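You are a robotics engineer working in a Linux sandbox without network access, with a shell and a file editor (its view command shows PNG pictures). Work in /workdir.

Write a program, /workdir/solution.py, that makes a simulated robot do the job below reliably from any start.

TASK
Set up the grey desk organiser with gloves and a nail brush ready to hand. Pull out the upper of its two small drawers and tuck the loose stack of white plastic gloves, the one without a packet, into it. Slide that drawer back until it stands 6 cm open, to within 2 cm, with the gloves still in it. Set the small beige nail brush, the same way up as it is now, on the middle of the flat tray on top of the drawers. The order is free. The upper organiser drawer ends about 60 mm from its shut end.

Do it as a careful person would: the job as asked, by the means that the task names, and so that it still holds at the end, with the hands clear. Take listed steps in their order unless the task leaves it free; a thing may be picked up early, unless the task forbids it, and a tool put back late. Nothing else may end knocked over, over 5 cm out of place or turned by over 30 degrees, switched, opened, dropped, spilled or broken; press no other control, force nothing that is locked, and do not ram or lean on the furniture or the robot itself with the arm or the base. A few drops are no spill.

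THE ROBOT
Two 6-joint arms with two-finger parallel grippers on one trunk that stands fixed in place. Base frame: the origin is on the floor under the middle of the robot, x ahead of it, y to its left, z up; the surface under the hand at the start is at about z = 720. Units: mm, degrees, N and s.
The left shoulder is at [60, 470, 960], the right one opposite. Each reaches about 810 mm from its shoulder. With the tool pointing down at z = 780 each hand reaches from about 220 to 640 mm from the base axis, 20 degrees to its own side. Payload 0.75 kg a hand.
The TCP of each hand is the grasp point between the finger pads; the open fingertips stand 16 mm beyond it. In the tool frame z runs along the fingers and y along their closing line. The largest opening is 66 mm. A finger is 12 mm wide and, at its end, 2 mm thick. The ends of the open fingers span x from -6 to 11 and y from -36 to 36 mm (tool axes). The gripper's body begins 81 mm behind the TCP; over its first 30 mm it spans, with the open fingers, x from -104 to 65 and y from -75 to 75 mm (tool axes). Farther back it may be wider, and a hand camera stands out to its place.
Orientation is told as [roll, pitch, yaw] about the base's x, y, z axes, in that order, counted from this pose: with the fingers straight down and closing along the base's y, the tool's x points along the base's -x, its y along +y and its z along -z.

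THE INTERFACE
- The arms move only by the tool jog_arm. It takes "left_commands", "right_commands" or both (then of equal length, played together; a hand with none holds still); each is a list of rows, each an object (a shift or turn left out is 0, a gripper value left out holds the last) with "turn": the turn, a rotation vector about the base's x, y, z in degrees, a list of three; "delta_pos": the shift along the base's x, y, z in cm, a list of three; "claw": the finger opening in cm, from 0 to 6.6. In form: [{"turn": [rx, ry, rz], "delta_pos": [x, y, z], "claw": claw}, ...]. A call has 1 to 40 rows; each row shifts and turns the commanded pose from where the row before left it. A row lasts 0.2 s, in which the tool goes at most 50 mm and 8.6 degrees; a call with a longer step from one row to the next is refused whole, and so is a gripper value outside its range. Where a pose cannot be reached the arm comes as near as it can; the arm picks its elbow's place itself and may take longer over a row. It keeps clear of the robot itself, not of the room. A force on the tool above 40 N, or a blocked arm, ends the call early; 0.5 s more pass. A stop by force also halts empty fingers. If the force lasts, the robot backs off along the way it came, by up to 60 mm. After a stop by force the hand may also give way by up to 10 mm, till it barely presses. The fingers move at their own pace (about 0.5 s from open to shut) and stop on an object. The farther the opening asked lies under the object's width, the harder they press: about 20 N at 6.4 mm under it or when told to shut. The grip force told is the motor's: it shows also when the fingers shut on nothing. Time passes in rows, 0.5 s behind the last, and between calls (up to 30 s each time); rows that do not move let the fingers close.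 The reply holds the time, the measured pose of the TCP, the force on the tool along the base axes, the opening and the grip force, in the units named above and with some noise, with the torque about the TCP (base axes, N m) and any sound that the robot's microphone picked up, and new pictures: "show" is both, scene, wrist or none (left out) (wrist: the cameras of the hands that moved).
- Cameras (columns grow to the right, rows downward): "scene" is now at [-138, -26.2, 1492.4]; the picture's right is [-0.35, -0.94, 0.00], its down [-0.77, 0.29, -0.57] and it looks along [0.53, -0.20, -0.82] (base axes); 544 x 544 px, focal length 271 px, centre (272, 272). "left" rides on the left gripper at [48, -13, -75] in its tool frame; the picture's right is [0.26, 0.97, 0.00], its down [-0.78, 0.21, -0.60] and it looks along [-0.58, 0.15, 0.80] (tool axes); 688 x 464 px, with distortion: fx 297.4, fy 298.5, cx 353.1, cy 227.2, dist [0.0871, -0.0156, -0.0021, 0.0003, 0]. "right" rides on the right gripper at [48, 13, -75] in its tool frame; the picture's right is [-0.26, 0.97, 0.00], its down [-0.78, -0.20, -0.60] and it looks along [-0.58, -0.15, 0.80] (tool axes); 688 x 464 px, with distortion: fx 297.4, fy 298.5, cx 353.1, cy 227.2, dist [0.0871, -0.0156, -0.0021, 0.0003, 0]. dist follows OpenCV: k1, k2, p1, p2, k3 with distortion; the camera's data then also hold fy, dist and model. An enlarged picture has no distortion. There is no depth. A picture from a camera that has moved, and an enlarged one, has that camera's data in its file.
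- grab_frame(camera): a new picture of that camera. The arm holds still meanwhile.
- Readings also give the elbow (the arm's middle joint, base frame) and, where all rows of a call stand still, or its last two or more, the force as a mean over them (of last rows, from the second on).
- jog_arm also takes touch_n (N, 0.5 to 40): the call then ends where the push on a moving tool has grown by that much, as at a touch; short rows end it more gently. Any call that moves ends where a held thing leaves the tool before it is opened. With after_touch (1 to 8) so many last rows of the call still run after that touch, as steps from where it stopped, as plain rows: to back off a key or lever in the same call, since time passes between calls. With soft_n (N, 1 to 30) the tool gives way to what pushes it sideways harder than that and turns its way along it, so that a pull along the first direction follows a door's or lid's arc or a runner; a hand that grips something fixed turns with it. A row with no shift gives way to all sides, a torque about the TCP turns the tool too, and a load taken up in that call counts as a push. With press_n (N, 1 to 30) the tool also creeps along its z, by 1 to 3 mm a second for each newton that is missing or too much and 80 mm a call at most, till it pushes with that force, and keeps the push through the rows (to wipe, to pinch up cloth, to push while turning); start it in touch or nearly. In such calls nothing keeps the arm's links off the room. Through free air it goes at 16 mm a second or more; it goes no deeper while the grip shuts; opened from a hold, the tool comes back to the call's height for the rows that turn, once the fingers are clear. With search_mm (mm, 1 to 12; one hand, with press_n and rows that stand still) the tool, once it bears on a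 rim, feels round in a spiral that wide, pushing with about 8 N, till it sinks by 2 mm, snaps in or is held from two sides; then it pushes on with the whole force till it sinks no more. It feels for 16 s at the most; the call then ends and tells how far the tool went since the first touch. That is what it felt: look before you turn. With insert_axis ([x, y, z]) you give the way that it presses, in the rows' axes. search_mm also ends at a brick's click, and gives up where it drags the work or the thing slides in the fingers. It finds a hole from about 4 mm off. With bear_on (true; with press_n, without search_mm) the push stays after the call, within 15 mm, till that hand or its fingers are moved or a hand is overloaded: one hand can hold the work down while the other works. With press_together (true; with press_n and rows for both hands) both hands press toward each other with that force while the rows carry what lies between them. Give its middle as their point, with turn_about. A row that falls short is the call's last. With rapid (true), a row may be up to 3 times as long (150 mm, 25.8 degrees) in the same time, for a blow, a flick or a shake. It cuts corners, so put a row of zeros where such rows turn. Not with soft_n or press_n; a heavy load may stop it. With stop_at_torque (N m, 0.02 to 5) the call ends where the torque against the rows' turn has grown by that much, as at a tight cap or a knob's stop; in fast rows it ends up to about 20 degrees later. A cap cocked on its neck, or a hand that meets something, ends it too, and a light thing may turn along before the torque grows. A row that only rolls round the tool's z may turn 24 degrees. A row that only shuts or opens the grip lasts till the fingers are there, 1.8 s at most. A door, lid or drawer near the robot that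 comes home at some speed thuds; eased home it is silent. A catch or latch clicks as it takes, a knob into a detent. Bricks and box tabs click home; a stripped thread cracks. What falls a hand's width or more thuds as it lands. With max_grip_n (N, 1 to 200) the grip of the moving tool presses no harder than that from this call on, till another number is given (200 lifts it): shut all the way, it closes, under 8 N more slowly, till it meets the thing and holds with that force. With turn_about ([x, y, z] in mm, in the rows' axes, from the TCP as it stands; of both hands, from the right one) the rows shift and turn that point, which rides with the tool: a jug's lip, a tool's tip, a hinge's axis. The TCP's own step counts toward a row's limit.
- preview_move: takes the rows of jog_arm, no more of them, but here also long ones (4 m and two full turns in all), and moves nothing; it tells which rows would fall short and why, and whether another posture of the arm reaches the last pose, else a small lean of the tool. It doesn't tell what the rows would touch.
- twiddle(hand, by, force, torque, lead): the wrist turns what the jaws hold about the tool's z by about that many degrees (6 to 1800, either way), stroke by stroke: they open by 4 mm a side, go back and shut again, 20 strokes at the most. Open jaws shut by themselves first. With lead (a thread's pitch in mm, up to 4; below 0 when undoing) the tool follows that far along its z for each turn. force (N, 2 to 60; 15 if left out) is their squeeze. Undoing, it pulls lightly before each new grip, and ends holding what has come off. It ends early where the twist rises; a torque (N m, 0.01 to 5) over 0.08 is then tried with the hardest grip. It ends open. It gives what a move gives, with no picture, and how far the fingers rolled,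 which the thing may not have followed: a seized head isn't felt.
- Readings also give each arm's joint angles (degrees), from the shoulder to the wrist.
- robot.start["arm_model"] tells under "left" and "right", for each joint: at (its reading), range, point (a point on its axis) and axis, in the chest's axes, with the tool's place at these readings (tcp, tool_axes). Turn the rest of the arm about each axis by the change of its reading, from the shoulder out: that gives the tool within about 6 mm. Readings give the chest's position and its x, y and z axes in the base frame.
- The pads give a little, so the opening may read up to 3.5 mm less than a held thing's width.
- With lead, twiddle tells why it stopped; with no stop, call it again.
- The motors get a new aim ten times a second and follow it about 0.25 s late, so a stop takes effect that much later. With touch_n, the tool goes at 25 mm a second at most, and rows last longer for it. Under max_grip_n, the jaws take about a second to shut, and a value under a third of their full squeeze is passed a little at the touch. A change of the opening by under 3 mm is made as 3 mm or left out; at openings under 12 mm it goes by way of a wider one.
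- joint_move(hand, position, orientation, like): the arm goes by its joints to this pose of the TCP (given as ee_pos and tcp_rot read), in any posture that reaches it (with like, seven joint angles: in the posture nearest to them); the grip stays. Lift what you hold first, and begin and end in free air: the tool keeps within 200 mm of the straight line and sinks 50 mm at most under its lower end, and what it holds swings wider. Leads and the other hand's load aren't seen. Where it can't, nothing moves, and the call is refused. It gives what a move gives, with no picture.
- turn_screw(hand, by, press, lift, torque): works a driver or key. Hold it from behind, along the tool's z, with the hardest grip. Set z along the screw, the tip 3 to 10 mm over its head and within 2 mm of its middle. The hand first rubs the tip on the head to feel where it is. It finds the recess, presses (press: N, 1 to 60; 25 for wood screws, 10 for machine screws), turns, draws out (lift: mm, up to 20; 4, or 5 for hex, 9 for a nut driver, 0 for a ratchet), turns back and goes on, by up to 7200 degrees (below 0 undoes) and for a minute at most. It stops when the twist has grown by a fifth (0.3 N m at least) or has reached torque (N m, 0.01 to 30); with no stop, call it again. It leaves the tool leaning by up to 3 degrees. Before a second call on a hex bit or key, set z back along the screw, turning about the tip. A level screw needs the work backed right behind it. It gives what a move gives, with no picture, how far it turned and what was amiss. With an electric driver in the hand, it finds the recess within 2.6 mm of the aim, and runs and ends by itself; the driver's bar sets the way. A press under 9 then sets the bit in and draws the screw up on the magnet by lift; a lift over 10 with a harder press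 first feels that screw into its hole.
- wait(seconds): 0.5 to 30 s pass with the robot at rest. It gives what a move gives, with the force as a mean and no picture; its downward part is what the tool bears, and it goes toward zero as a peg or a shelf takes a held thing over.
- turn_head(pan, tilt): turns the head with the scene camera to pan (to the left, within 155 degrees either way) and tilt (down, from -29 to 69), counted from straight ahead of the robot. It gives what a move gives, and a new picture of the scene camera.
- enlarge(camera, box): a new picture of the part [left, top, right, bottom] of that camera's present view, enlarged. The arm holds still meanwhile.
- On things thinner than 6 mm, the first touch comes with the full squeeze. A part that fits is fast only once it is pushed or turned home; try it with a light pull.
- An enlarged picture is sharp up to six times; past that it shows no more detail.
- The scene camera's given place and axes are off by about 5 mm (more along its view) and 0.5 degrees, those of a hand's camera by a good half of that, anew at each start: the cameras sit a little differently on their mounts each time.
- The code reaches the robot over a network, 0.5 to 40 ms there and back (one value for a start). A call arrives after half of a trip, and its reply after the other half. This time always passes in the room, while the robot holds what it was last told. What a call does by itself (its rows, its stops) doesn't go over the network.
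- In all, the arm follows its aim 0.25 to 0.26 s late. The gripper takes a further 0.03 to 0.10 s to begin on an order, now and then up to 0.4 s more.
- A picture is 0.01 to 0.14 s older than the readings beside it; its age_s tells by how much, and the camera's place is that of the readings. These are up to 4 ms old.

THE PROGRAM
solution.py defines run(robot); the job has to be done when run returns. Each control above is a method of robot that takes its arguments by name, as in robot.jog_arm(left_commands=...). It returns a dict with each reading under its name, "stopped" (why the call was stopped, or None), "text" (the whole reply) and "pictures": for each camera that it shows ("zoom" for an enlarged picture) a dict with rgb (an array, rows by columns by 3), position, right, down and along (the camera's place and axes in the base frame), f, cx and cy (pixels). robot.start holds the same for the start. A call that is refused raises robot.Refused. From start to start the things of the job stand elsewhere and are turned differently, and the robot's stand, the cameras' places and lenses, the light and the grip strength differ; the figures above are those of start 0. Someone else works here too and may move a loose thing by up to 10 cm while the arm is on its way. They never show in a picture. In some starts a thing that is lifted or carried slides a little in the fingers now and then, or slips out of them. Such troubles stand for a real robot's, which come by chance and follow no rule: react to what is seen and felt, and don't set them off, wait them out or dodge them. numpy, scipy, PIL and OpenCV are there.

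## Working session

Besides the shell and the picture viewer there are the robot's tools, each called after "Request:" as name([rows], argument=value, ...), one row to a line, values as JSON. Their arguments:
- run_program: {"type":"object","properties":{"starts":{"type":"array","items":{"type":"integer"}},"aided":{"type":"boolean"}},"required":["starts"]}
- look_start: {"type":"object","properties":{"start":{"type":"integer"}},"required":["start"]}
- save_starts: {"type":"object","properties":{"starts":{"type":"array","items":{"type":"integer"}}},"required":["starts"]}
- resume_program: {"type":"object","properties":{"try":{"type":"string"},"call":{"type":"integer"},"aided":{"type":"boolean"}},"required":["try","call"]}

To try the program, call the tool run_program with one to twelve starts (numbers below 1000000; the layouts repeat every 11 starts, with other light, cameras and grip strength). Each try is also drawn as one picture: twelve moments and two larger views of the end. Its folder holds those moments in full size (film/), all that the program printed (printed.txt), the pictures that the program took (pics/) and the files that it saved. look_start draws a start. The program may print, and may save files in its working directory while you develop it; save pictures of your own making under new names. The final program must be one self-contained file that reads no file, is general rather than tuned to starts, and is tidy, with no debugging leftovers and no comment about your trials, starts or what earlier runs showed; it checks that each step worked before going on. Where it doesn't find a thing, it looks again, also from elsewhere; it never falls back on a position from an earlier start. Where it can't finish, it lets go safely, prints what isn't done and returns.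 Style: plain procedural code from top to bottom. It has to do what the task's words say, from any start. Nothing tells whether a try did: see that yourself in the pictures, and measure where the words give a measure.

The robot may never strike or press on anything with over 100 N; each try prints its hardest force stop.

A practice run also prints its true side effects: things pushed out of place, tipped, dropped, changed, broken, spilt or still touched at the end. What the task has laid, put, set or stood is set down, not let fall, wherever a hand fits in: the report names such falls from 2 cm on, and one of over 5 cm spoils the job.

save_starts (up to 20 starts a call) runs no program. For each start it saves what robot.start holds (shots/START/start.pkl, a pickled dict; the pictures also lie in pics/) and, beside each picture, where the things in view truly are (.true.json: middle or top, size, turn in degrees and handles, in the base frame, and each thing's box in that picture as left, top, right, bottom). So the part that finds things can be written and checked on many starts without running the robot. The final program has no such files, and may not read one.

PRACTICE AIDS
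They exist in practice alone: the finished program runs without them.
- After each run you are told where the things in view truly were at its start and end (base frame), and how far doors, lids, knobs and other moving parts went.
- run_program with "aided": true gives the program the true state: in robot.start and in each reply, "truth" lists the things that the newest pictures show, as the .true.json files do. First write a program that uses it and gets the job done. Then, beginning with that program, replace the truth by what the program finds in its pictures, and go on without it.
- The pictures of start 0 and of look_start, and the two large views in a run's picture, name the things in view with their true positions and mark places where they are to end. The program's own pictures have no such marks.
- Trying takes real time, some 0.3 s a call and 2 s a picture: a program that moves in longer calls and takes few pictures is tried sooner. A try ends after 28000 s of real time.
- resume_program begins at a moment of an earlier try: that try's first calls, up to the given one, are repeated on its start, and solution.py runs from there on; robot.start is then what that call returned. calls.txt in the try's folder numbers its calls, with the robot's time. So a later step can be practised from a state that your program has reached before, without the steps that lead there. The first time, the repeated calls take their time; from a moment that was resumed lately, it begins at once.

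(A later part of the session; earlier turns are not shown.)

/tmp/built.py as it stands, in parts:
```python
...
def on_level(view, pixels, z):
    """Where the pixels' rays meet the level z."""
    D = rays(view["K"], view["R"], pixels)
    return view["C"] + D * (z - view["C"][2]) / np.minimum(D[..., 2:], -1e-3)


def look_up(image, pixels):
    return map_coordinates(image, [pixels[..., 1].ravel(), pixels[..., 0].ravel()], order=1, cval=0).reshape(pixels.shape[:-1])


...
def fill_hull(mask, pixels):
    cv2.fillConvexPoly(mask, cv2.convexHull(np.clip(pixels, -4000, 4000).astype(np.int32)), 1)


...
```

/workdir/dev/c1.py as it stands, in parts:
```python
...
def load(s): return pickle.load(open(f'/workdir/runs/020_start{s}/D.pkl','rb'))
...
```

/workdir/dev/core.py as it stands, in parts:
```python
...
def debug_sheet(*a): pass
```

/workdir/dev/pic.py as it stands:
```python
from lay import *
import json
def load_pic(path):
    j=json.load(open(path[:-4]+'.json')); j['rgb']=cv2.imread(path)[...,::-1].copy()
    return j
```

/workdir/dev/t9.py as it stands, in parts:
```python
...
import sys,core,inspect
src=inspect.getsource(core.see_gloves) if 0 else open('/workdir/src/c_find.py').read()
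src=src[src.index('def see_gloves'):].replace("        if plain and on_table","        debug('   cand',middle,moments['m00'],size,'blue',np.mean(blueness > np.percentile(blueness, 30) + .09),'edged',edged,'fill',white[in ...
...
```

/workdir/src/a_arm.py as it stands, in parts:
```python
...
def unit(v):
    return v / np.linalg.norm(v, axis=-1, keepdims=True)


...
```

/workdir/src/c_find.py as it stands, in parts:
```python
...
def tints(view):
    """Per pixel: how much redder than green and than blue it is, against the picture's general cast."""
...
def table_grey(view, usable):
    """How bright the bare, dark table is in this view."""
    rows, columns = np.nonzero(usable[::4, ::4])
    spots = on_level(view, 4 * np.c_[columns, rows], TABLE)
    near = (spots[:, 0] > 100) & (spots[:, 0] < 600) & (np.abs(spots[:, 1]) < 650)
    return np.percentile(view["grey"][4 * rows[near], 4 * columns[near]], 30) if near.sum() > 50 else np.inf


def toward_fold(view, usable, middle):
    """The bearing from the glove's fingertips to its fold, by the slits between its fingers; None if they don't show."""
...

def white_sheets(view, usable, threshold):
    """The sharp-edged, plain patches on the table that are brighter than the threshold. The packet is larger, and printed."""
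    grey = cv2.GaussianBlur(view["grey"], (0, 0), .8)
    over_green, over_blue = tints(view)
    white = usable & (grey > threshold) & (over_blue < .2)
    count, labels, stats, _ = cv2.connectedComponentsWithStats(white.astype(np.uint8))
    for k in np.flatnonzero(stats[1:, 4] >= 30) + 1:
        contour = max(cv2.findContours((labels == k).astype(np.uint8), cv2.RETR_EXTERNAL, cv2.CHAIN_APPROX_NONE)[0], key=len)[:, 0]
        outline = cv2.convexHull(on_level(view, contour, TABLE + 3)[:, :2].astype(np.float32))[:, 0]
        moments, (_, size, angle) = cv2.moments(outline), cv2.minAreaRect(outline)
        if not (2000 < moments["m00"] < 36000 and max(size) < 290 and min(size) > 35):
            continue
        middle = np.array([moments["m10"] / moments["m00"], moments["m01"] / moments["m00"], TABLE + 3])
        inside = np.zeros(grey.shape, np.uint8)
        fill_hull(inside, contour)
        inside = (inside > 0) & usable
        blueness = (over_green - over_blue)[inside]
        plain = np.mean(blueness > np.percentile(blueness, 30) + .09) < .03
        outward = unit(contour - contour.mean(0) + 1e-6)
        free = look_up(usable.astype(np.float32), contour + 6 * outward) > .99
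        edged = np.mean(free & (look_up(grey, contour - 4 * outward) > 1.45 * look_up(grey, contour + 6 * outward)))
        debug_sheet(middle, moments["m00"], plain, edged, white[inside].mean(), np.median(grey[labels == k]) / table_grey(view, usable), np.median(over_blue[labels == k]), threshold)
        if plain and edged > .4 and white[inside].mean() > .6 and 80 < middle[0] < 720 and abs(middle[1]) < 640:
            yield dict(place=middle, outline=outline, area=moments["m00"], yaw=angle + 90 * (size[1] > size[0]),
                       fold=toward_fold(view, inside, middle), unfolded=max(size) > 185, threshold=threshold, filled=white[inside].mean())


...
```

```bash
cd /workdir; cat src/d_plan.py src/g_drawer.py
```

```text
# ---------------------------------------------------------------- planning the arms' ways

LOWEST = np.array([-171., -100., 42., -171., -101., -171.])
HIGHEST = np.array([171., 66., 154., 171., 122., 171.])
PARK = np.array([0., -50., 100., 0., 100., -90.])

# The hand as balls: the place in the tool frame, the radius, and the berth that the robot gives its own body with it.
PALM_BALLS = np.array([(0, 0, -200, 38, 0), (0, 0, -165, 36, 3), (0, 0, -125, 36, 3), (46, 0, -80, 22, 6), (-58, 0, -118, 26, 17), (-82, 0, -118, 26, 17)]
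                      + [(x, y, -93, 16, 14) for x in (-14, 14) for y in (-61, -30, 0, 30, 61)], float)
FINGER_BALLS = np.array([(6, 10, -60, 20, 20), (4, 8, -35, 14, 22), (3, 5, -10, 10, 16), (4.6, 1, 10, 5, 15)], float)
BODY = [np.zeros((3, 3)), np.array([np.eye(3)] * 3),      # the mounting plate and the arms' feet, as blocks
        np.array([(-300., -600, PLATE_TOP - 25), (-100, 403, 800), (-100, -537, 800)]),
        np.array([(PLATE_EDGE, 600., PLATE_TOP + 18), (127, 537, 960), (127, -403, 960)])]


def obstacles(world):
    """The room as blocks: each one's origin, axes, lowest corner and highest corner."""
    base, side = (np.zeros(3), np.eye(3)), PLATE_HALF
    blocks = [(*base, (-2e3, -2e3, 0), (2e3, 2e3, TABLE))]
    if world["box"]:
        frame = world["box"]["origin"], world["box"]["axes"]
        side = max(side, *(abs(at(world["box"], u, v, 0)[1]) for u in (0, 184) for v in (-231, 55)))
        blocks += [(*frame, (0, -231, 0), (184, 55, 113)), (*frame, (-world["opening"] - LIP_DEPTH, -49, 50), (0, 49, 102)),
                   (*frame, (222, -2e3, 0), (2e3, 2e3, 2e3)), (*frame, (0, -2e3, 0), (222, -260, 200))]
    if world["brush"]:
        blocks.append((world["brush"]["place"], rot_z(world["brush"]["yaw"]), BRUSH_SIZE * [-.5, -.5, 0], BRUSH_SIZE * [.5, .5, 1]))
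    for front, beyond in ((2e3, side), (PLATE_EDGE, PLATE_HALF)):      # unseen walls may stand beside the robot
        blocks += [(*base, (-2e3, beyond + 35, 0), (front, 2e3, 2e3)), (*base, (-2e3, -2e3, 0), (front, -beyond - 35, 2e3))]
    return [np.array(column, float) for column in zip(*blocks)]


def arm_balls(hand, q, width):
    """The arm as balls, those of the fingers' ends last."""
    elbow, wrist, R, _ = arm_links(hand, q)
    finger = FINGER_BALLS + [0, width / 2, 0, 0, 0]
    tool = np.vstack([PALM_BALLS, np.hstack([finger, finger * [1, -1, 1, 1, 1]]).reshape(-1, 5)])
    links = [(*(elbow + t * (wrist - elbow)), 42 - 10 * t, 14) for t in (0, .3, .6, .8)]
    return np.vstack([links, np.c_[wrist + (tool[:, :3] + WRIST_TO_TCP * UP) @ R.T, tool[:, 3:]]])


def gap(balls, origins, axes, low, high):
    beyond = np.abs((balls[None, :, :3] - origins[:, None]) @ axes - (low + high)[:, None] / 2) - (high - low)[:, None] / 2
    return (np.linalg.norm(np.maximum(beyond, 0), axis=2) + np.minimum(beyond.max(2), 0) - balls[:, 3]).min()


def clearance(arm, q, room, width, touching=False, load=0.):
    """The arm's least distance from the room and the robot's body. The ends of touching fingers don't count."""
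    balls, as_read = arm_balls(arm["hand"], q + arm["offsets"], width), arm_balls(arm["hand"], q, width)
    balls[:, :3] += arm["shift"]
    as_read[:, 3] += as_read[:, 4]
    from_body = min(gap(balls, *BODY), gap(as_read, *BODY))
    balls = balls[:-4] if touching else balls
    if load:
        balls = np.vstack([balls, [*(true_pose(arm, q)[0] - (load - 50) * UP), 50, 0]])
    return min(from_body, gap(balls, *room))


def strain(q):
    """0 for an easy posture; it grows toward a straight elbow, a straight wrist and the joints' ends."""
    margins = np.minimum(q - LOWEST, HIGHEST - q)
    if margins.min() < 0 or abs(q[4]) < 12:
        return np.inf
    return (max(0, 70 - q[2]) / 14) ** 2 + (max(0, 30 - abs(q[4])) / 10) ** 2 + ((np.maximum(0, 12 - margins) / 10) ** 2).sum()


def plan(arm, room, poses, width):
    """The cost of working through poses (place, axes, touching) in one posture, and the joint angles at the first."""
    best = np.inf, None
    for first in inverse(arm["hand"], poses[0][0] - arm["shift"], poses[0][1]):
        way = [first - arm["offsets"]]
        for p, R, _ in poses[1:]:
            way.append(joints_for(arm, p, R, way[-1]))
            if way[-1] is None or way[-1][4] * first[4] < 0 or np.abs(way[-1] - way[-2]).max() > 75:
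                break
        else:
            cost = max(strain(q) for q in way) + 2.5 * sum(np.abs(way[0] - q).max() < 12 for q in arm["failed"])
            if cost < best[0]:
                least = min(clearance(arm, q, room, width, pose[2]) for q, pose in zip(way, poses))
                cost += (max(0, 30 - least) / 12) ** 2 if least > 7 else np.inf
                best = min(best, (cost, way[0]), key=lambda choice: choice[0])
    return best


def twist(start, end):
    """The cost of carrying something from these joint angles to those."""
    return np.abs(end - start).max() / 200 + (start[4] * end[4] < 0)


def cheapest(choices, what):
    """The choice of least cost; each is a tuple that begins with its cost."""
    best = min(choices, key=lambda choice: choice[0], default=(np.inf,))
    if np.isinf(best[0]):
        raise Setback("no arm can " + what)
    return best


def between(a, b, step):
    count = int(max(1, np.ceil(np.abs(b - a).max() / step)))
    return [a + (b - a) * t / count for t in range(1, count + 1)]


def route(arm, world, goal):
    """The shortest of some ways by the joints to the joint angles goal that keeps well clear."""
    room, start = obstacles(world), arm["q"]

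    def lifted(q, angle):
        return np.maximum(q - [0, angle, 0, 0, 0, 0], LOWEST)

    def room_along(way):
        points = [q for a, b in zip([start] + way, way) for q in between(a, b, 5)]
        return min(clearance(arm, q, room, arm["width"], load=arm["load"]) for q in points)

    wanted = min(35., *(clearance(arm, q, room, arm["width"], load=arm["load"]) - 2 for q in (start, goal)))
    ways = [[goal]]
    for angle in (10, 25):
        ways += [[lifted(goal, angle), goal], [lifted(start, angle), goal], [lifted(start, angle), lifted(goal, angle), goal]]
    for fold in (np.array([-5., 85.]), PARK[1:3]):
        over_start, over_goal = (np.r_[q[0], fold, q[3:]] for q in (start, goal))
        ways += [[over_goal, goal], [over_start, goal], [over_start, over_goal, goal], [lifted(start, 10), over_goal, goal]]
    for way in ways:
        if room_along(way) >= wanted:
            return way
    way = max(ways, key=room_along)
    if room_along(way) < min(wanted, 10):
        raise Setback("the %s arm has no free way" % arm["hand"])
    return way


def travel(arm, world, goal):
    """Take the arm through free air to the joint angles goal."""
    arm["goal"] = goal
    for corner in route(arm, world, goal):
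        for q in between(arm["q"], corner, 70):
            if abs(q[4]) > 8 and np.abs(q - arm["q"]).max() > 2:
                try:
                    swing(arm, q)
                except arm["robot"].Refused:
                    debug("swing refused", arm["q"], q)
                    follow(arm, between(arm["q"], q, 3))
                if np.abs(q - arm["q"]).max() > 10:
                    raise Setback("the %s arm did not get there" % arm["hand"])


def level_way(arm, world, goal):
    """Joint angles along straight lines, up and over, to the joint angles goal, with the load kept level; None if there is no such way."""
    room, (p0, R0), (p, R) = obstacles(world), true_pose(arm), true_pose(arm, goal)
    wanted = min(20., *(clearance(arm, q, room, arm["width"], load=arm["load"]) - 2 for q in (arm["q"], goal)))
    short = to_vector(R @ R0.T)
    for turn in (short, short - 360 * unit(short + 1e-6)):
        for share in (.7, .35, .02):
            corners = np.array([p0, [*(p0 + share * (p - p0))[:2], max(p0[2], p[2])], p])
            lengths = np.cumsum(np.linalg.norm(np.diff(corners, axis=0, prepend=[p0]), axis=1))
            way = [arm["q"]]
            for t in np.linspace(0, 1, int(max(lengths[-1] / 20, np.linalg.norm(turn) / 6)) + 2)[1:]:
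                place = np.array([np.interp(t * lengths[-1], lengths, column) for column in corners.T])
                q = joints_for(arm, place, from_vector(t * turn) @ R0, way[-1])
                if q is None or np.abs(q - way[-1]).max() > 20 or np.isinf(strain(q)) or clearance(arm, q, room, arm["width"], load=arm["load"]) < wanted:
                    break
                way.append(q)
            if np.abs(way[-1] - goal).max() < .1:
                return way[1:]


def carry(arm, world, goal):
    """Take the arm and its load to the joint angles goal."""
    way, arm["goal"] = level_way(arm, world, goal), goal
    debug("level way", way and len(way))
    if way:
        follow(arm, way)
    else:
        travel(arm, world, goal)


def leave(arm, world):
    """Let go and draw the hand back from its work. What it still carries goes back to where it was taken."""
    way_back, arm["way_back"] = arm["way_back"], None
    if way_back and not arm["way_out"] and arm["width"] > 1:
        above, opening, p, R = way_back
        arm["way_out"] = (opening, *true_pose(arm, above))
        carry(arm, world, above)
        glide(arm, p, R, 6)
    way_out, arm["way_out"], arm["load"] = arm["way_out"], None, 0.
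    if way_out:
        grip(arm, way_out[0])
        glide(arm, *way_out[1:], 10)


def lift(arm, p, R, height, opening, load):
    """Lift what the hand has taken at the pose p, R; it hangs load mm below."""
    arm.update(way_out=None, way_back=(joints_for(arm, p + height * UP, R, arm["q"]), opening, p, R), load=load)
    glide(arm, p + height * UP, R, 10)


def looking_at(arm, target, R, distance):
    """The pose, with the tool axes R, from which the hand's camera sees the target just over the fingertips."""
    axes = arm["lens_axes"]
    return target - R @ (arm["lens"] + distance * unit(axes[:, 2] - .27 * axes[:, 1])), R, False


def view_postures(arm, world, target, facing, distances):
    """Easy postures, with their cost, from which the hand's camera looks down at the target, toward the bearing facing."""
    room, found = obstacles(world), []
    for lean in (0, 20, 40, 60):
        for heading in np.arange(0, 360, 30) if lean else [0]:
            for roll in np.arange(0, 360, 45):
                R = tool_axes(heading, lean, roll)
                gaze = unit(target - looking_at(arm, target, R, 1e4)[0])
                if -.94 < gaze[2] < -.45 and abs(wrap(bearing(gaze) - facing)) < 65:
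                    for distance in distances:
                        cost, q = plan(arm, room, [looking_at(arm, target, R, distance)], OPEN)
                        if cost < 2 and clearance(arm, q, room, OPEN) > 40:
                            found.append((cost + (distance - distances[0]) / 100, q))
                            break
    return found


# ---------------------------------------------------------------- moving the drawer

WIDE_OPEN, GOAL_OPENING, FIRST_PULL = 141., 60., 50.


def tip_at(box, u, v, w, R, touching=True):
    """The pose with the fingertips at a place in the organiser's frame, and the axes R in that frame."""
    return at(box, u, v, w) - box["axes"] @ R @ FINGERTIP, box["axes"] @ R, touching


def lip_poses(box, opening, R, deeper):
    """In front of the drawer's lip, on it, pulled out, and clear of it again."""
    u = -opening - 5 * abs(R[0, 0]) + deeper
    return [tip_at(box, u + back, 0, LIP_HEIGHT, R) for back in (-50, 0, -FIRST_PULL, -FIRST_PULL - 22)]


def plan_lip(arms, world):
    room, choices = work_room(world), []
    for arm in arms.values():
        for heading in range(-40, 41, 10):
            for lean in (76, 82, 88):
                for roll in (90, -90):
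                    R = tool_axes(heading, lean, roll)
                    poses = lip_poses(world["box"], world["opening"], R, 0)
                    cost, q = plan(arm, room, [raised(poses[0], 45)] + poses, 16)
                    askance = abs(bearing(R @ arm["lens_axes"][:, 2]))
                    choices.append((cost + (heading / 25) ** 2 + ((88 - lean) / 7) ** 2 + (askance / 35) ** 2 + unfamiliar(arm), arm, q, R))
    return cheapest(choices, "pinch the drawer's lip")


def pull_by_lip(arms, world):
    """Pinch the thin lip at the drawer's top and draw it out far enough for the fingers to get in behind its front."""
    cost, arm, q, R = prepared(arms, world, lambda: plan_lip(arms, world))
    debug("lip plan", cost, arm["hand"], R[:, 2])
    poses = lip_poses(world["box"], world["opening"], R, 0)
    grip(arm, OPEN)
    travel(arm, world, q)
    reach(arm, *poses[0][:2], within=3)
    box = organiser_from_hand(arm, world)
    grip(arm, 16)
    poses = lip_poses(box, world["opening"], R, world["missed_lips"])
    world["missed_lips"] += 1
    arm["way_out"] = (16, *poses[0][:2])
    reach(arm, poses[1][0] - 16 * box["axes"][:, 0], poses[1][1], 10, within=1)
    glide(arm, poses[1][0] - 2 * box["axes"][:, 0], poses[1][1], 3)
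    grip(arm, 7)
    glide(arm, poses[1][0] + box["axes"][:, 0], poses[1][1], 1)
    grip(arm, 0)
    debug_truth(arm, "lip")
    if arm["width"] < .7:
        raise Setback("the fingers missed the drawer's lip")
    arm["way_out"] = (16, *poses[3][:2])
    glide(arm, *poses[2][:2], 5)
    debug_truth(arm, "pulled")
    leave(arm, world)
    world["opening"] += FIRST_PULL
    glide(arm, *raised(poses[3], 50)[:2])


def unfamiliar(arm):
    return 0. if arm["sightings"] else 1.


def slide_poses(box, opening, goal, R):
    """Shut fingers over the drawer's front, beside it, at the goal and clear again: inside to pull, outside to push."""
    way = np.sign(opening - goal)
    edges = np.array([(x + t * dx, s * (2 + t * 11), -29 * t) for t in np.linspace(0, 1, 15) for x, dx in ((-5, -6), (5, 6)) for s in (1, -1)]) @ R.T
    stand_off = (way * edges[edges[:, 2] < 13, 0]).max() + (LIP_DEPTH if way > 0 else 2)
    start, end = -opening - way * (stand_off + 12), -goal - way * stand_off
    return [tip_at(box, u, 0, w, R) for u, w in ((start, 150), (start, 88), (end, 88), (end - way * 6, 88), (end - way * 6, 150))]


def plan_stroke(arms, world, poses_for):
    room, choices = work_room(world), []
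    for arm in arms.values():
        for lean in (0, 12, 24):
            for heading in range(-90, 91, 30) if lean else [0]:
                for roll in range(0, 360, 45):
                    poses = poses_for(tool_axes(heading, lean, roll))
                    cost, q = plan(arm, room, poses, 0)
                    choices.append((cost + (lean / 18) ** 2 + unfamiliar(arm), arm, q, poses))
    return cheapest(choices, "reach the drawer")


def stroke(arms, world, poses_for):
    """Dip the shut fingers at the drawer, draw them along and lift them, through the five poses for some tool axes."""
    cost, arm, q, (over, beside, end, clear, above) = prepared(arms, world, lambda: plan_stroke(arms, world, poses_for))
    debug("stroke plan", cost, arm["hand"], over[1][:, 2], over[1][:, 0])
    grip(arm, 0)
    travel(arm, world, q)
    reach(arm, *over[:2], within=3)
    check_organiser(arms, arm, world)
    arm["way_out"] = (0, *over[:2])
    reach(arm, *beside[:2], 10, within=2, tries=2)
    arm["way_out"] = (0, *above[:2])
    glide(arm, *end[:2], 5)
    debug_truth(arm, "slid")
    glide(arm, *clear[:2], 5)
    leave(arm, world)


def move_drawer(arms, world, goal):
    """The next step in bringing the drawer to this opening."""
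    box, opening = world["box"], world["opening"]
    if opening < 32:
        pull_by_lip(arms, world)
    else:
        world["opening"] = max(opening, goal)
        stroke(arms, world, lambda R: slide_poses(box, opening, goal, R))
```

```bash
cd /workdir; python - <<'E'
import re
p='src/c_find.py'; s=open(p).read()
old=s[s.index('def white_sheets'):]
new='''def white_sheets(view, usable, table, threshold):
    """The sharp-edged, plain white patches on the table that are brighter than the threshold. The packet is larger, and printed."""
    grey = cv2.GaussianBlur(view["grey"], (0, 0), .8)
    over_green, over_blue = tints(view)
    white = usable & (grey > threshold) & (over_blue < .2)
    count, labels, stats, _ = cv2.connectedComponentsWithStats(white.astype(np.uint8))
    for k in np.flatnonzero(stats[1:, 4] >= 30) + 1:
        patch = labels == k
        if np.median(grey[patch]) < 2.2 * table or np.median(over_blue[patch]) > .135:
            continue
        contour = max(cv2.findContours(patch.astype(np.uint8), cv2.RETR_EXTERNAL, cv2.CHAIN_APPROX_NONE)[0], key=len)[:, 0]
        outline = cv2.convexHull(on_level(view, contour, TABLE + 3)[:, :2].astype(np.float32))[:, 0]
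        moments, (_, size, angle) = cv2.moments(outline), cv2.minAreaRect(outline)
        if not (2000 < moments["m00"] < 36000 and max(size) < 290 and min(size) > 35):
            continue
        middle = np.array([moments["m10"] / moments["m00"], moments["m01"] / moments["m00"], TABLE + 3])
        inside = np.zeros(grey.shape, np.uint8)
        fill_hull(inside, contour)
        inside = (inside > 0) & usable
        blueness = (over_green - over_blue)[inside]
        plain = np.mean(blueness > np.percentile(blueness, 30) + .09) < .03
        outward = unit(contour - contour.mean(0) + 1e-6)
        free = look_up(usable.astype(np.float32), contour + 6 * outward) > .99
        edged = np.mean(free & (look_up(grey, contour - 4 * outward) > 1.45 * look_up(grey, contour + 6 * outward)))
        debug_sheet(middle, moments["m00"], plain, edged, white[inside].mean(), np.median(grey[patch]) / table, np.median(over_blue[patch]), threshold)
        if plain and edged > .35 and white[inside].mean() > .6 and 80 < middle[0] < 720 and abs(middle[1]) < 640:
            yield dict(place=middle, outline=outline, area=moments["m00"], yaw=angle + 90 * (size[1] > size[0]),
                       fold=toward_fold(view, inside, middle), unfolded=max(size) > 185, threshold=threshold, filled=white[inside].mean())


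def see_gloves(view, covered):
    """The loose gloves on the table, outside the mask covered; None if not in view."""
    usable = ~view["hidden"] & ~covered
    table = table_grey(view, usable)
    for times in (1.75, 1.4, 2.2):
        gloves = max(white_sheets(view, usable, table, times * table + 10), key=lambda sheet: sheet["area"], default=None)
        if gloves:
            return gloves
'''
open(p,'w').write(s.replace(old,new))
E
cd dev; time python t10.py ../runs/037_* ../runs/036_* ../runs/035_*; ls ../runs | tail -50 | tr '\n' ' '
```

```text
490 false 45 ['037_start118/pics/017_right.png', '037_start120/pics/022_right.png', '037_start121/pics/111_right.png', '037_start122/pics/029_left.png', '037_start124/pics/042_left.png', '037_start124/pics/139_right.png', '037_start124/pics/143_right.png', '037_start125/pics/016_right.png', '037_start125/pics/048_right.png', '037_start125/pics/051_right.png', '037_start126/pics/017_right.png', '037_start126/pics/129_right.png', '037_start127/pics/042_right.png', '036_start100/pics/029_left.png', '036_start102/pics/041_left.png', '036_start102/pics/126_zoom.png', '036_start102/pics/144_right.png', '036_start102/pics/148_right.png', '036_start103/pics/149_zoom.png', '036_start103/pics/158_zoom.png', '036_start104/pics/015_right.png', '036_start104/pics/154_zoom.png', '036_start104/pics/162_scene.png', '036_start104/pics/163_zoom.png', '036_start105/pics/127_scene.png', '036_start105/pics/128_zoom.png', '036_start106/pics/027_left.png', '036_start107/pics/015_right.png', '036_start108/pics/128_zoom.png', '036_start108/pics/139_right.png', '036_start108/pics/143_right.png', '036_start109/pics/154_zoom.png', '036_start109/pics/162_scene.png', '036_start109/pics/163_zoom.png', '035_start59/pics/017_right.png', '035_start59/pics/045_right.png',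 '035_start59/pics/125_right.png', '035_start60/pics/017_right.png', '035_start63/pics/017_right.png', '035_start65/pics/019_right.png']
true 468 area edged fill ratio blue
   0 [2355.91, 0.22, 0.76, 2.55, -0.05]
   2 [3685.46, 0.3, 0.81, 2.73, -0.03]
   10 [5369.53, 0.42, 0.92, 3.16, -0.02]
   50 [16892.32, 0.69, 0.96, 3.47, 0.0]
   90 [18606.85, 1.0, 0.97, 4.13, 0.05]
   98 [19156.19, 1.0, 0.98, 4.78, 0.11]
   100 [23303.74, 1.0, 0.99, 7.31, 0.11]
other 87 area edged fill ratio blue
   0 [2016.26, 0.0, 0.63, 2.21, -0.08]
   2 [2123.54, 0.0, 0.7, 2.22, -0.06]
   10 [2640.65, 0.07, 0.84, 2.46, -0.03]
   50 [4393.21, 0.54, 0.97, 3.37, -0.0]
   90 [16757.33, 0.83, 0.98, 4.48, 0.04]
   98 [26690.62, 0.99, 0.99, 6.0, 0.07]
   100 [29719.45, 1.0, 1.0, 6.99, 0.12]
023_start44 024_start44 025_start44 026_start44 027_start44 028_start44 029_start46 030_start46 031_start46 032_start46 033_start55 033_start56 033_start57 034_start58 034_start61 034_start62 034_start68 035_start59 035_start60 035_start63 035_start64 035_start65 035_start66 035_start67 035_start69 035_start70 035_start71 036_start100 036_start101 036_start102 036_start103 036_start104 036_start105 036_start106 036_start107 036_start108 036_start109 036_start110 037_start116 037_start117 037_start118 037_start119 037_start120 037_start121 037_start122 037_start123 037_start124 037_start125 037_start126 037_start127 
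real	1m53.917s
user	1m35.599s
sys	0m13.029s
```

```bash
cd /workdir; cat src/b_see.py
```

```text
# ---------------------------------------------------------------- pictures

def make_view(picture):
    """A picture without distortion, with its camera matrix K, axes R and place C."""
    K = np.array([[picture["f"], 0, picture["cx"]], [0, picture.get("fy", picture["f"]), picture["cy"]], [0, 0, 1.]])
    rgb = picture["rgb"]
    if np.any(picture.get("dist", 0)):
        rgb = cv2.undistort(rgb, K, np.array(picture["dist"], float))
    U, _, V = np.linalg.svd(np.column_stack([picture["right"], picture["down"], picture["along"]]))
    grey = rgb.astype(np.float32).mean(2)
    return dict(rgb=rgb, grey=grey, K=K, R=U @ V, C=np.array(picture["position"], float), hidden=np.zeros(grey.shape, bool))


def project(K, R, C, points):
    X = (points - C) @ R
    return X[..., :2] / np.maximum(X[..., 2:], 1e-3) * [K[0, 0], K[1, 1]] + K[:2, 2]


def rays(K, R, pixels):
    pixels = np.asarray(pixels, float)
    return np.concatenate([(pixels - K[:2, 2]) / [K[0, 0], K[1, 1]], np.ones(pixels.shape[:-1] + (1,))], -1) @ R.T


def pixels_of(view, points):
    return project(view["K"], view["R"], view["C"], np.asarray(points, float))


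def on_level(view, pixels, z):
    """Where the pixels' rays meet the level z."""
    D = rays(view["K"], view["R"], pixels)
    return view["C"] + D * (z - view["C"][2]) / np.minimum(D[..., 2:], -1e-3)


def look_up(image, pixels):
    return map_coordinates(image, [pixels[..., 1].ravel(), pixels[..., 0].ravel()], order=1, cval=0).reshape(pixels.shape[:-1])


def edge_strength(view, sigma, pixels, normals, contrast):
    """How well the picture shows an edge with this normal; contrast tells the brighter side, if not 0."""
    if ("slope", sigma) not in view:
        smooth = cv2.GaussianBlur(np.sqrt(view["grey"] + 4), (0, 0), sigma)
        view["slope", sigma] = [cv2.Sobel(smooth, cv2.CV_32F, dx, 1 - dx) * sigma / 8 for dx in (1, 0)]
    gx, gy = (look_up(slope, pixels) for slope in view["slope", sigma])
    along = gx * normals[..., 0] + gy * normals[..., 1]
    across = np.abs(gy * normals[..., 0] - gx * normals[..., 1])
    return np.where(contrast == 0, np.abs(along), along * np.sign(contrast)) - 1.5 * across


def nearest_edges(view, sigma, pixels, normals, contrast, span):
    """For each pixel, how far along its normal the best edge lies, and that edge's weight."""
    s = np.arange(-span, span + .01, .5)
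    S = edge_strength(view, sigma, pixels[:, None] + s[None, :, None] * normals[:, None], normals[:, None], contrast[:, None])
    peak = np.zeros_like(S, bool)
    peak[:, 1:-1] = (S[:, 1:-1] >= S[:, :-2]) & (S[:, 1:-1] > S[:, 2:]) & (S[:, 1:-1] > .06)
    value = np.where(peak, S * np.exp(-.5 * (s / (.6 * span)) ** 2), 0)
    i, k = np.arange(len(pixels)), np.clip(value.argmax(1), 1, len(s) - 2)
    before, at, after = S[i, k - 1], S[i, k], S[i, k + 1]
    offset = s[k] + .5 * np.clip(.5 * (before - after) / np.minimum(before - 2 * at + after, -1e-6), -1, 1)
    return offset, np.where(value.max(1) > 0, np.clip(at / .6, 0, 1), 0)


def edge_normals(K, R, C, points, directions):
    d = project(K, R, C, points + directions) - project(K, R, C, points)
    return unit(np.stack([-d[..., 1], d[..., 0]], -1) + 1e-9)


def jacobian(residual, x):
    r = residual(x)
    return r, np.stack([(residual(x + 1e-3 * e) - r) / 1e-3 for e in np.eye(len(x))], 1)


def fill_hull(mask, pixels):
    cv2.fillConvexPoly(mask, cv2.convexHull(np.clip(pixels, -4000, 4000).astype(np.int32)), 1)


# ---------------------------------------------------------------- the hand cameras

def nominal_lens_axes(hand):
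    along = unit(np.array([-.5765, -SIDE[hand] * .1527, .8027]))
    right = np.array([-SIDE[hand] * .256, .9667, 0])
    right = unit(right - along * (right @ along))
    return np.column_stack([right, np.cross(along, right), along])


def nominal_lens_place(hand):
    return np.array([48., SIDE[hand] * 12.6, -74.8])


def lens_place_by_fingers(arm, views):
    """The camera's place in the tool frame, from the outline of the dark, open fingers against the brightest of these views."""
    points, directions, inside = [], [], []
    for s in (1, -1):
        y = OPEN / 2
        outline = (((9.5, y, 14), (-.2, y, 14.1), 10, .2, .8), ((-.2, y, 14.1), (-9.4, y, -30), 12, .05, .4),
                   ((9.5, y + 1, 14), (15.7, y + 12.7, -15), 16, .05, .8))
        for a, b, count, first, last in outline:
            a, b = np.multiply(a, [1, s, 1]), np.multiply(b, [1, s, 1])
            points += list(a + np.linspace(first, last, count)[:, None] * (b - a))
            directions += [unit(b - a)] * count
            inside += [(2, s * (y + 3), -5)] * count
    points, directions, inside = np.array(points), np.array(directions), np.array(inside)
    K, R, nominal = views[0]["K"], arm["lens_axes"], nominal_lens_place(arm["hand"])
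    brightest, normals = dict(grey=np.max([view["grey"] for view in views], 0)), edge_normals(K, R, nominal, points, directions)
    contrast = -np.sign(((project(K, R, nominal, inside) - project(K, R, nominal, points)) * normals).sum(1))
    tried = nominal + np.stack(np.meshgrid(*[np.arange(-9, 9.1, .75)] * 3), -1).reshape(-1, 1, 3)
    C = tried[np.clip(edge_strength(brightest, 2., project(K, R, tried, points), normals, contrast), 0, 1.2).sum(1).argmax(), 0]
    for span in (4, 3):
        pixels = project(K, R, C, points)
        offset, weight = nearest_edges(brightest, 1.3, pixels, normals, contrast, span)
        target = (pixels * normals).sum(1) + offset
        C = least_squares(lambda c: weight * ((project(K, R, c, points) * normals).sum(1) - target), C, loss="soft_l1").x
    return C


def finger_mask(view, arm):
    mask = np.zeros(view["grey"].shape, np.uint8)
    blade = [(9.5, 0, 14), (9.5, 1.5, 14), (-.2, 0, 14), (-.2, 1.5, 14), (-16, 0, -60), (-16, 32, -60), (25, 32, -60), (25, 0, -60)]
    root = [(22, 0, -22), (22, 32, -22), (36, 0, -45), (36, 32, -45), (10, 0, -70), (10, 32, -70)]
    for s in (1, -1):
        for part in (blade, root):
            points = (np.array(part, float) + [0, arm["width"] / 2, 0]) * [1, s, 1]
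            fill_hull(mask, project(view["K"], arm["lens_axes"], arm["lens"], points))
    mask[[0, -1]] = mask[:, [0, -1]] = 1
    mask[view["grey"] == 0] = 1
    return cv2.dilate(mask, np.ones((9, 9), np.uint8)) > 0


def place_camera(view, arm):
    p, R = true_pose(arm, view["q"])
    view.update(R=R @ arm["lens_axes"], C=p + R @ arm["lens"])


def hand_view(arm):
    """A new picture from a hand, with the camera where the calibration puts it."""
    take_readings(arm, arm["robot"].wait(seconds=.5))
    view = make_view(arm["robot"].grab_frame(camera=arm["hand"])["pictures"][arm["hand"]])
    view.update(q=arm["q"], hidden=finger_mask(view, arm))
    place_camera(view, arm)
    return view


# ---------------------------------------------------------------- the organiser
# Its frame: origin on the table under the middle of the drawer fronts; u inward, v to the left, w up.

LIP_DEPTH, LIP_HEIGHT = 5.8, 100.3
DRAWER_FLOOR, DRAWER_RIM, DRAWER_HALF = 58., 100.8, 46.5
TRAY_MIDDLE = np.array([92., 0., 106.])


def organiser_model(opening):
    """The organiser as convex blocks: their face normals, face offsets and edges."""
    f = -opening
    boxes = [(0, 184, -55, -52, 0, 113), (0, 184, 52, 55, 0, 113), (181, 184, -231, 55, 0, 113), (0, 184, -231, 55, 0, 3),
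             (0, 184, -53, 53, 104, 106), (0, 3, -53, 53, 105, 113), (1, 184, -53, 53, 53.5, 56.2), (1, 184, -53, 53, 2, 5.2),
             (0, 3, -230, -54, 0, 43.5), (51, 54, -229, -54, 0, 54.5), (107.3, 110.3, -229, -54, 0, 83.3),
             (1, 51, -115.3, -112.3, 0, 41), (1, 51, -173.9, -170.9, 0, 41),
             (0, 176, -48.5, 48.5, 5, 49.8), (-LIP_DEPTH, 1, -48.5, 48.5, 48, 50.6),
             (f, f + 2, -48.5, 48.5, 56, DRAWER_RIM), (f, f + 176, -48.5, 48.5, 56, DRAWER_FLOOR),
             (f, f + 176, -48.5, -DRAWER_HALF, 56, DRAWER_RIM), (f, f + 176, DRAWER_HALF, 48.5, 56, DRAWER_RIM),
             (f - LIP_DEPTH, f + 1, -48.5, 48.5, 99, 101.6)]
    sloped = [(0, 17, -231, -228, 0, 45, 54.5), (17, 184, -231, -228, 0, 54.5, 113)]
    u0, u1, v0, v1, w0, front_top, back_top = np.array([b + b[-1:] for b in boxes] + sloped, float).T
    slope = (back_top - front_top) / (u1 - u0)
    normals = np.tile(np.array([(-1, 0, 0), (1, 0, 0), (0, -1, 0), (0, 1, 0), (0, 0, -1), (0, 0, 1.)]), (len(u0), 1, 1))
    normals[:, 5, 0] = -slope
    corners = np.stack([np.c_[u, v, w] for u, top in ((u0, front_top), (u1, back_top)) for v in (v0, v1) for w in (w0, top)], 1)
    pairs = [(i, i | bit) for i in range(8) for bit in (1, 2, 4) if not i & bit]
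    return normals, np.c_[-u0, u1, -v0, v1, -w0, front_top - slope * u0], corners[:, pairs].reshape(-1, 2, 3)


def cast(model, C, D):
    """How far each ray goes till it meets the model, and the block and the face that it meets."""
    normals, offsets, _ = model
    slant = (D @ normals.reshape(-1, 3).T).reshape(len(D), -1, 6)
    slant = np.where(np.abs(slant) < 1e-9, 1e-9, slant)
    t = (offsets - normals @ C) / slant
    entries = np.where(slant < 0, t, -np.inf)
    near, far = entries.max(2), np.where(slant > 0, t, np.inf).min(2)
    near = np.where((near < far) & (near > 0), near, np.inf)
    i, k = np.arange(len(D)), near.argmin(1)
    return near[i, k], k, entries[i, k].argmax(1)


def shade(model, C, D):
    """The brightness to expect along each ray: 0 for the table, NaN for what lies beyond it."""
    t, block, face = cast(model, C, D)
    free, top = np.isinf(t), face == 5
    u, v, w = (C + D * np.where(free, -C[2] / np.minimum(D[:, 2], -1e-3), t)[:, None]).T
    light = np.where(top, 1., .74)
    pocket = (v < -54.9) & (v > -230) & (u > 1) & (u < 183) & ~top
    below_rim = model[1][block, 5] - u * model[0][block, 5, 0] - w
    light[pocket] = np.clip(.88 - below_rim[pocket] / 30, .5, 1)
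    light[(v < -54.9) & (w < 4) & top] = .35
    light[(np.abs(v) < 46.1) & (u < 1) & (np.abs(w - DRAWER_FLOOR) < 1) & top] = .7
    light[(np.abs(v) < 52.5) & (u > .5) & (w < 104.1)] = .25
    return np.where(free, np.where((u < 205) & (np.abs(v) < 700), 0., np.nan), light)


def visible_edges(view, R, C, model, spacing=7):
    """Points on the model's edges that should show from the camera R, C, with the edges' direction and contrast."""
    K, edges = view["K"], model[2]
    spans, middles = edges[:, 1] - edges[:, 0], edges.mean(1) - C
    seen_length = np.linalg.norm(np.cross(spans, unit(middles)), axis=1) * K[0, 0] / np.linalg.norm(middles, axis=1)
    counts = np.where(np.linalg.norm(spans, axis=1) > 8, np.ceil(seen_length / spacing), 0).astype(int)
    edge = np.repeat(np.arange(len(edges)), counts)
    points = edges[edge, 0] + np.concatenate([(np.arange(n) + .5) / max(n, 1) for n in counts])[:, None] * spans[edge]
    pixels = project(K, R, C, points)
    keep = ((points - C) @ R[:, 2] > 20) & (pixels > 6).all(1) & (pixels < np.array(view["grey"].shape[::-1]) - 7).all(1)
    keep[keep] = ~view["hidden"][pixels[keep, 1].astype(int), pixels[keep, 0].astype(int)]
    if keep.any():
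        keep[keep] = cast(model, C, unit(points[keep] - C))[0] > np.linalg.norm(points[keep] - C, axis=1) - .3
    if not keep.any():
        return np.zeros((0, 3)), np.zeros((0, 3)), np.zeros(0)
    points, pixels, directions = points[keep], pixels[keep], unit(spans[edge[keep]])
    normals = edge_normals(K, R, C, points, directions)
    aside = np.maximum(.6 * K[0, 0] / np.linalg.norm(points - C, axis=1), .8)[:, None] * normals
    ahead, behind = (shade(model, C, unit(rays(K, R, pixels + s * aside))) for s in (1, -1))
    contrast = np.nan_to_num(ahead - behind)
    shown = np.flatnonzero((np.abs(contrast) > .2) | (np.isnan(ahead) != np.isnan(behind)))
    key = np.c_[np.round(pixels / 3), np.round(np.abs(normals[:, 0]) * 4), np.sign(contrast * normals.sum(1))]
    shown = shown[np.unique(key[shown], axis=0, return_index=True)[1]]
    return points[shown], directions[shown], contrast[shown]


def edge_score(view, sigma, pixels, normals, contrast):
    """The share, 0 to 1, of the expected edges that the picture shows."""
    full = .12 + 1.2 * contrast ** 2
    size = np.array(view["grey"].shape[::-1])
    inside = np.clip(pixels, 0, size - 1).astype(int)
    unseen = (pixels < 0).any(-1) | (pixels >= size).any(-1) | view["hidden"][inside[..., 1], inside[..., 0]]
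    strength = np.clip(edge_strength(view, sigma, pixels, normals, contrast), 0, full)
    return np.where(unseen, .25 * full, strength).sum(-1) / full.sum(-1)


def camera_candidates(view, R, C, model, degrees, mm):
    """A few camera poses, within degrees and mm of R, C, from which the model matches the picture well."""
    points, directions, contrast = visible_edges(view, R, C, model, 12)
    if len(points) < 10:
        return [(R, C)]
    K, middle, random = view["K"], points.mean(0), np.random.default_rng(0)
    normals, distance = edge_normals(K, R, C, points, directions), np.linalg.norm(C - middle)

    def poses(G):      # columns: a turn of the camera (3), an orbit round the model (2), a step back (1)
        orbit = from_vector(G[:, 3:4] * R[:, 0] + G[:, 4:5] * R[:, 1])
        return orbit @ R @ from_vector(G[:, :3]), middle + (orbit @ (C - middle)) * (1 + G[:, 5:] / distance)

    def scores(G, sigma):
        axes, places = poses(G)
        return edge_score(view, sigma, project(K, axes, places[:, None], points), normals[None], contrast[None])

    swing_angle = np.degrees(mm / distance)
    steps = np.arange(-degrees - swing_angle, degrees + swing_angle + .01, .9)
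    turns = np.stack(np.meshgrid(steps, steps, [-degrees / 2, 0, degrees / 2]), -1).reshape(-1, 3)
    G = np.c_[turns, np.zeros_like(turns)]
    score = scores(G, 3.5)
    spread = np.array([.6, .6, degrees / 3, swing_angle / 2, swing_angle / 2, mm / 2])
    for sigma, scale in ((3.5, 1), (3.5, .7), (2., .5), (2., .35), (2., .2)):
        best = G[np.argsort(-score)[:25]]
        G = np.vstack([best, np.repeat(best, 20, 0) + random.normal(size=(20 * len(best), 6)) * spread * scale])
        score = scores(G, sigma)
    chosen = []
    for i in np.argsort(-score)[:120]:
        if len(chosen) < 4 and all(np.abs((G[i] - G[j]) / spread).max() > .7 for j in chosen):
            chosen.append(i)
    return list(zip(*poses(G[chosen])))


def refine_camera(view, R, C, model, prior=(15., 6.)):
    """Pull the camera pose till the model's edges lie on the picture's."""
    K, R0, C0, stiffness = view["K"], R, C, 1 / np.repeat(prior, 3) ** 2
    for k, (sigma, span) in enumerate(((2., 7), (2., 5), (1.3, 4), (1.3, 3), (1.3, 2))):
        if k % 2 == 0:
            points, directions, contrast = visible_edges(view, R, C, model)
        if len(points) < 30:
            return dict(score=0.)
        pixels, normals = project(K, R, C, points), edge_normals(K, R, C, points, directions)
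        offset, weight = nearest_edges(view, sigma, pixels, normals, contrast, span)
        target = (pixels * normals).sum(1) + offset
        for _ in range(3):
            r, J = jacobian(lambda x: (project(K, from_vector(x[3:]) @ R, C + x[:3], points) * normals).sum(1) - target, np.zeros(6))
            w = weight * (.3 + np.abs(contrast)) / (1 + (3 * r / span) ** 2) / (span / 2) ** 2
            information = J.T @ (J * w[:, None]) + np.diag(stiffness)
            x = -np.linalg.solve(information, J.T @ (w * r) + stiffness * np.r_[C - C0, to_vector(R @ R0.T)])
            R, C = from_vector(x[3:]) @ R, C + x[:3]
    return dict(R=R, C=C, cov=np.linalg.inv(information), score=edge_score(view, 1.3, project(K, R, C, points), normals, contrast))


def fit_organiser(view, box, opening, degrees, mm):
    """The camera's pose in the organiser's frame, searched round where the organiser box is thought to be."""
    model = organiser_model(opening)
    candidates = camera_candidates(view, box["axes"].T @ view["R"], box["axes"].T @ (view["C"] - box["origin"]), model, degrees, mm)
    return max((refine_camera(view, R, C, model) for R, C in candidates), key=lambda fit: fit["score"])


def at(box, u, v, w):
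    return box["origin"] + box["axes"] @ np.array([u, v, w], float)


def calibrate(arm):
    """Fit the joints' offsets, the base's shift and the camera's mounting to the arm's sightings of the organiser.

    Returns the misfit of each sighting, in standard deviations."""
    hand, nominal = arm["hand"], nominal_lens_axes(arm["hand"])

    def misfits(x):
        errors = []
        for view, fit, box in arm["sightings"]:
            p, R = forward(hand, view["q"] + x[:6])
            R, C = box["axes"].T @ R @ from_vector(x[9:]) @ nominal, box["axes"].T @ (p + x[6:9] + R @ arm["lens"] - box["origin"])
            root = np.linalg.cholesky(np.linalg.inv(9 * fit["cov"] + np.diag([1., 1., 1., .04, .04, .04])))
            errors.append(root.T @ np.r_[fit["C"] - C, to_vector(fit["R"] @ R.T)])
        return np.array(errors)

    x, spread = np.zeros(12), np.array([.8, .5, .4, 2., 2., 3.5, 12., 12., 6., .35, .35, .35])
    for loss in ("linear", "soft_l1"):
        arm["lens"] = lens_place_by_fingers(arm, [view for view, _, _ in arm["sightings"]])
        x = least_squares(lambda x: np.r_[x / spread, misfits(x).ravel()], x, loss=loss, f_scale=1.5).x
        arm.update(offsets=x[:6], shift=x[6:9], lens_axes=from_vector(x[9:]) @ nominal)
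    return np.abs(misfits(x)).max(1)
```

```bash
cd /workdir/dev; python - <<'E'
import pickle,numpy as np
E,N=pickle.load(open('/tmp/EN.pkl','rb'))
for f,c in N:
    if c[3]>.35 and int(f.split('/')[-1][:3])<100: print(f,c[0][:2].round(),round(c[1]),np.round(c[3:7],2))
E
cat /workdir/runs/037_start116/out.txt | head -60
```

```text
037_start118/pics/017_right.png [475. 300.] 9413 [ 0.36  0.98  4.46 -0.  ]
037_start120/pics/022_right.png [559. 368.] 7385 [ 0.58  0.97  6.99 -0.01]
037_start122/pics/029_left.png [549. 493.] 2018 [ 0.52  0.96  3.75 -0.02]
037_start124/pics/042_left.png [382. 239.] 3444 [ 0.46  0.95  6.05 -0.  ]
037_start125/pics/016_right.png [453. 263.] 29719 [ 1.    0.93  3.97 -0.02]
037_start125/pics/048_right.png [463. 239.] 19408 [ 0.96  0.93  5.73 -0.02]
037_start125/pics/051_right.png [463. 239.] 19384 [ 0.97  0.93  5.61 -0.02]
037_start126/pics/017_right.png [526. 307.] 11935 [ 0.47  0.98  3.99 -0.02]
037_start127/pics/042_right.png [288.  17.] 26347 [0.68 0.84 2.76 0.12]
036_start100/pics/029_left.png [547. 486.] 2647 [ 0.54  0.96  3.85 -0.03]
036_start102/pics/041_left.png [381. 237.] 3411 [ 0.46  0.95  5.98 -0.01]
036_start104/pics/015_right.png [532. 293.] 13100 [ 0.81  0.97  4.08 -0.03]
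036_start106/pics/027_left.png [553. 482.] 2872 [ 0.56  0.96  4.3  -0.01]
036_start107/pics/015_right.png [484. 320.] 5864 [ 0.41  0.99  4.35 -0.02]
035_start59/pics/017_right.png [453. 251.] 27575 [1.   0.93 3.77 0.01]
035_start59/pics/045_right.png [449. 234.] 21294 [0.98 0.92 3.9  0.01]
035_start60/pics/017_right.png [525. 297.] 9665 [ 0.42  0.98  3.97 -0.02]
035_start63/pics/017_right.png [479. 311.] 8399 [ 0.35  0.99  4.41 -0.01]
035_start65/pics/019_right.png [500. 415.] 14255 [ 0.4   0.96  4.27 -0.05]
035_start67/pics/032_left.png [547. 490.] 3368 [ 0.55  0.96  4.35 -0.01]
035_start69/pics/045_left.png [381. 239.] 3489 [ 0.46  0.95  5.92 -0.  ]
035_start69/pics/086_left.png [380. 242.] 3785 [0.46 0.96 4.77 0.02]
035_start71/pics/017_right.png [520. 289.] 13836 [0.52 0.98 4.51 0.03]
035_start71/pics/028_right.png [463. 404.] 3266 [ 0.62  0.94  2.71 -0.08]
WORLD [520.4,-451.6,720.] -45.03 op 1.00 brush ([-175.4,48.,0.] 139.01 0.95) gloves None False
    t 15.6 upper(0.00) nail ([426,-303,737] 138.00 0)
fit 1 0.83 [4.7,8.6,1.3] [0.2,2.5,0.1]
calibrated right [0.47] [0.2,0.2,0.1,0.7,1.7,-0.6] [8.6,7.,-0.8] [2.8,0.1,-2.8]
fit 2 0.80 [10.,-6.2,8.8] [1.,1.2,-0.3]
calibrated right [1.,2.4] [-0.5,-0.2,0.2,0.5,2.5,-1.2] [16.6,11.8,0.3] [3.2,-0.3,-2.8]
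fit 3 0.70 [-3.4,2.6,-1.1] [0.29,-0.36,0.46]
calibrated right [0.9,3.3,0.6] [-0.5,-0.1,0.4,0.1,1.9,-0.9] [13.7,13.7,1.3] [3.2,-0.4,-2.9]
fit 4 0.82 [6.9,-7.2,2.4] [1.3,1.5,-0.1]
calibrated right [1.,2.8,0.8,4.4] [-0.8,0.2,0.5,0.2,1.8,-1.1] [14.9,14.4,3.5] [3.2,-0.1,-2.9]
fit 5 0.82 [-1.9,1.6,-1.5] [-0.13,-0.44,0.01]
calibrated right [1.,3.1,0.6,4.5,0.8] [-0.7,0.2,0.4,0.1,1.8,-0.9] [14.,14.4,2.8] [3.2,-0.4,-3.]
fit 6 0.85 [-0.9,1.,-1.6] [-0.12,-0.3,0.05]
calibrated right [0.7,3.6,0.4,0.3,0.3] [-0.5,-0.,0.3,0.,1.9,-0.9] [13.3,14.3,0.9] [3.2,-0.3,-2.9]
brush plan 0.23 right [0.,0.,25.] [0.,0.,-1.] {place:[585.4,-516.6,826.] yaw:134.97 cost:0.00}
brush from hand {place:[431.2,-290.6,720.] yaw:138.06 overlap:0.97} {place:[430.4,-293.5,720.] yaw:139.01 overlap:0.95}
brush from hand {place:[431.4,-291.3,720.] yaw:138.19 overlap:0.98} {place:[431.2,-290.6,720.] yaw:138.06 overlap:0.97}
gripped tip [434.3,-291.7,731.6] w 35.10 F [-10.2,-3.8,5.2] q [26.,32.,110.,-0.,36.,-112.]
    T desk ([520,-590,776] -135.00) upper(0.00) nail ([428,-302,737] 138.00 0)
in hand [-0.4,5.,8.2,-0.8] 0.93
level way 16
organiser share 56 0.99
organiser share 251 1.01
in hand [4.6,-17.2,-36.2,-1.1] 0.64
press 3.66 4.40
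pressed 3.46 5.30
down tip [585.1,-518.,840.5] w 35.10 F [-0.3,1.7,9.6] q [-6.,38.,73.,-0.,67.,-141.]
    T desk ([520,-590,776] -135.00) upper(0.00) nail ([579,-527,843] 135.00 0)
WORLD [520.9,-452.1,720.] -45.18 op 2.00 brush ([87.6,-2.3,106.] 137.55 0.91) gloves None False
    t 83.5 upper(0.00) nail ([579,-527,843] 135.00 0)
Setback: the left hand's views of the organiser don't agree
WORLD [520.2,-451.5,720.] -45.02 op 1.00 brush ([88.7,-3.4,106.] 135.66 0.91) gloves None False
    t 110.3 upper(0.00) nail ([579,-527,843] 135.00 0) loose([132,-475,723] 726.00 [139,-388,722,43,-479,723,149,-571,723,227,-465,722])
Setback: the left hand's views of the organiser don't agree
WORLD [520.8,-451.9,720.] -45.18 op 2.00 brush ([87.4,-1.8,106.] 135.61 0.91) gloves None False
    t 137.5 upper(0.00) nail ([579,-527,843] 135.00 0) loose([132,-475,723] 726.00 [139,-388,722,43,-479,723,149,-571,723,227,-465,722])
Setback: the left hand's views of the organiser don't agree
WORLD [520.4,-451.7,720.] -45.06 op 1.00 brush ([88.6,-3.8,106.] 135.08 0.90) gloves None False
    t 164.2 upper(0.00) nail ([579,-527,843] 135.00 0) loose([132,-475,723] 726.00 [139,-388,722,43,-479,723,149,-571,723,227,-465,722])
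Setback: the left hand's views of the organiser don't agree
WORLD [521.2,-452.1,720.] -45.25 op 2.00 brush ([87.,-1.4,106.] 135.64 0.90) gloves None False
    t 191.2 upper(0.00) nail ([579,-527,843] 135.00 0) loose([132,-475,723] 726.00 [139,-388,722,43,-479,723,149,-571,723,227,-465,722])
Setback: the left hand's views of the organiser don't agree
WORLD [520.6,-451.7,720.] -45.26 op 1.00 brush ([87.1,-1.2,106.] 135.64 0.90) gloves None False
    t 218.4 upper(0.00) nail ([579,-527,843] 135.00 0) loose([132,-475,723] 726.00 [139,-388,722,43,-479,723,149,-571,723,227,-465,722])
Setback: the left hand's views of the organiser don't agree
WORLD [521.,-452.2,720.] -45.20 op 2.00 brush ([87.6,-2.4,106.] 137.49 0.91) gloves None False
    t 245.6 upper(0.00) nail ([579,-527,843] 135.00 0) loose([132,-475,723] 726.00 [139,-388,722,43,-479,723,149,-571,723,227,-465,722])
Setback: the left hand's views of the organiser don't agree
WORLD [520.5,-451.7,720.] -45.16 op 1.00 brush ([87.9,-1.5,106.] 135.65 0.90) gloves None False
    t 272.5 upper(0.00) nail ([579,-527,843] 135.00 0) loose([132,-475,723] 726.00 [139,-388,722,43,-479,723,149,-571,723,227,-465,722])
Setback: the left hand's views of the organiser don't agree
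WORLD [521.,-451.9,720.] -45.27 op 2.00 brush ([86.8,-1.3,106.] 135.60 0.90) gloves None False
    t 299.3 upper(0.00) nail ([579,-527,843] 135.00 0) loose([132,-475,723] 726.00 [139,-388,722,43,-479,723,149,-571,723,227,-465,722])
Setback: the left hand's views of the organiser don't agree
WORLD [520.5,-451.7,720.] -45.05 op 1.00 brush ([87.4,-3.6,106.] 135.60 0.90) gloves None False
    t 326.1 upper(0.00) nail ([579,-527,843] 135.00 0) loose([132,-475,723] 726.00 [139,-388,722,43,-479,723,149,-571,723,227,-465,722])
Setback: the left hand's views of the organiser don't agree
WORLD [520.9,-452.4,720.] -44.97 op 2.00 brush ([87.7,-2.2,106.] 137.52 0.91) gloves None False
    t 353.1 upper(0.00) nail ([579,-527,843] 135.00 0) loose([132,-475,723] 726.00 [139,-388,722,43,-479,723,149,-571,723,227,-465,722])
```

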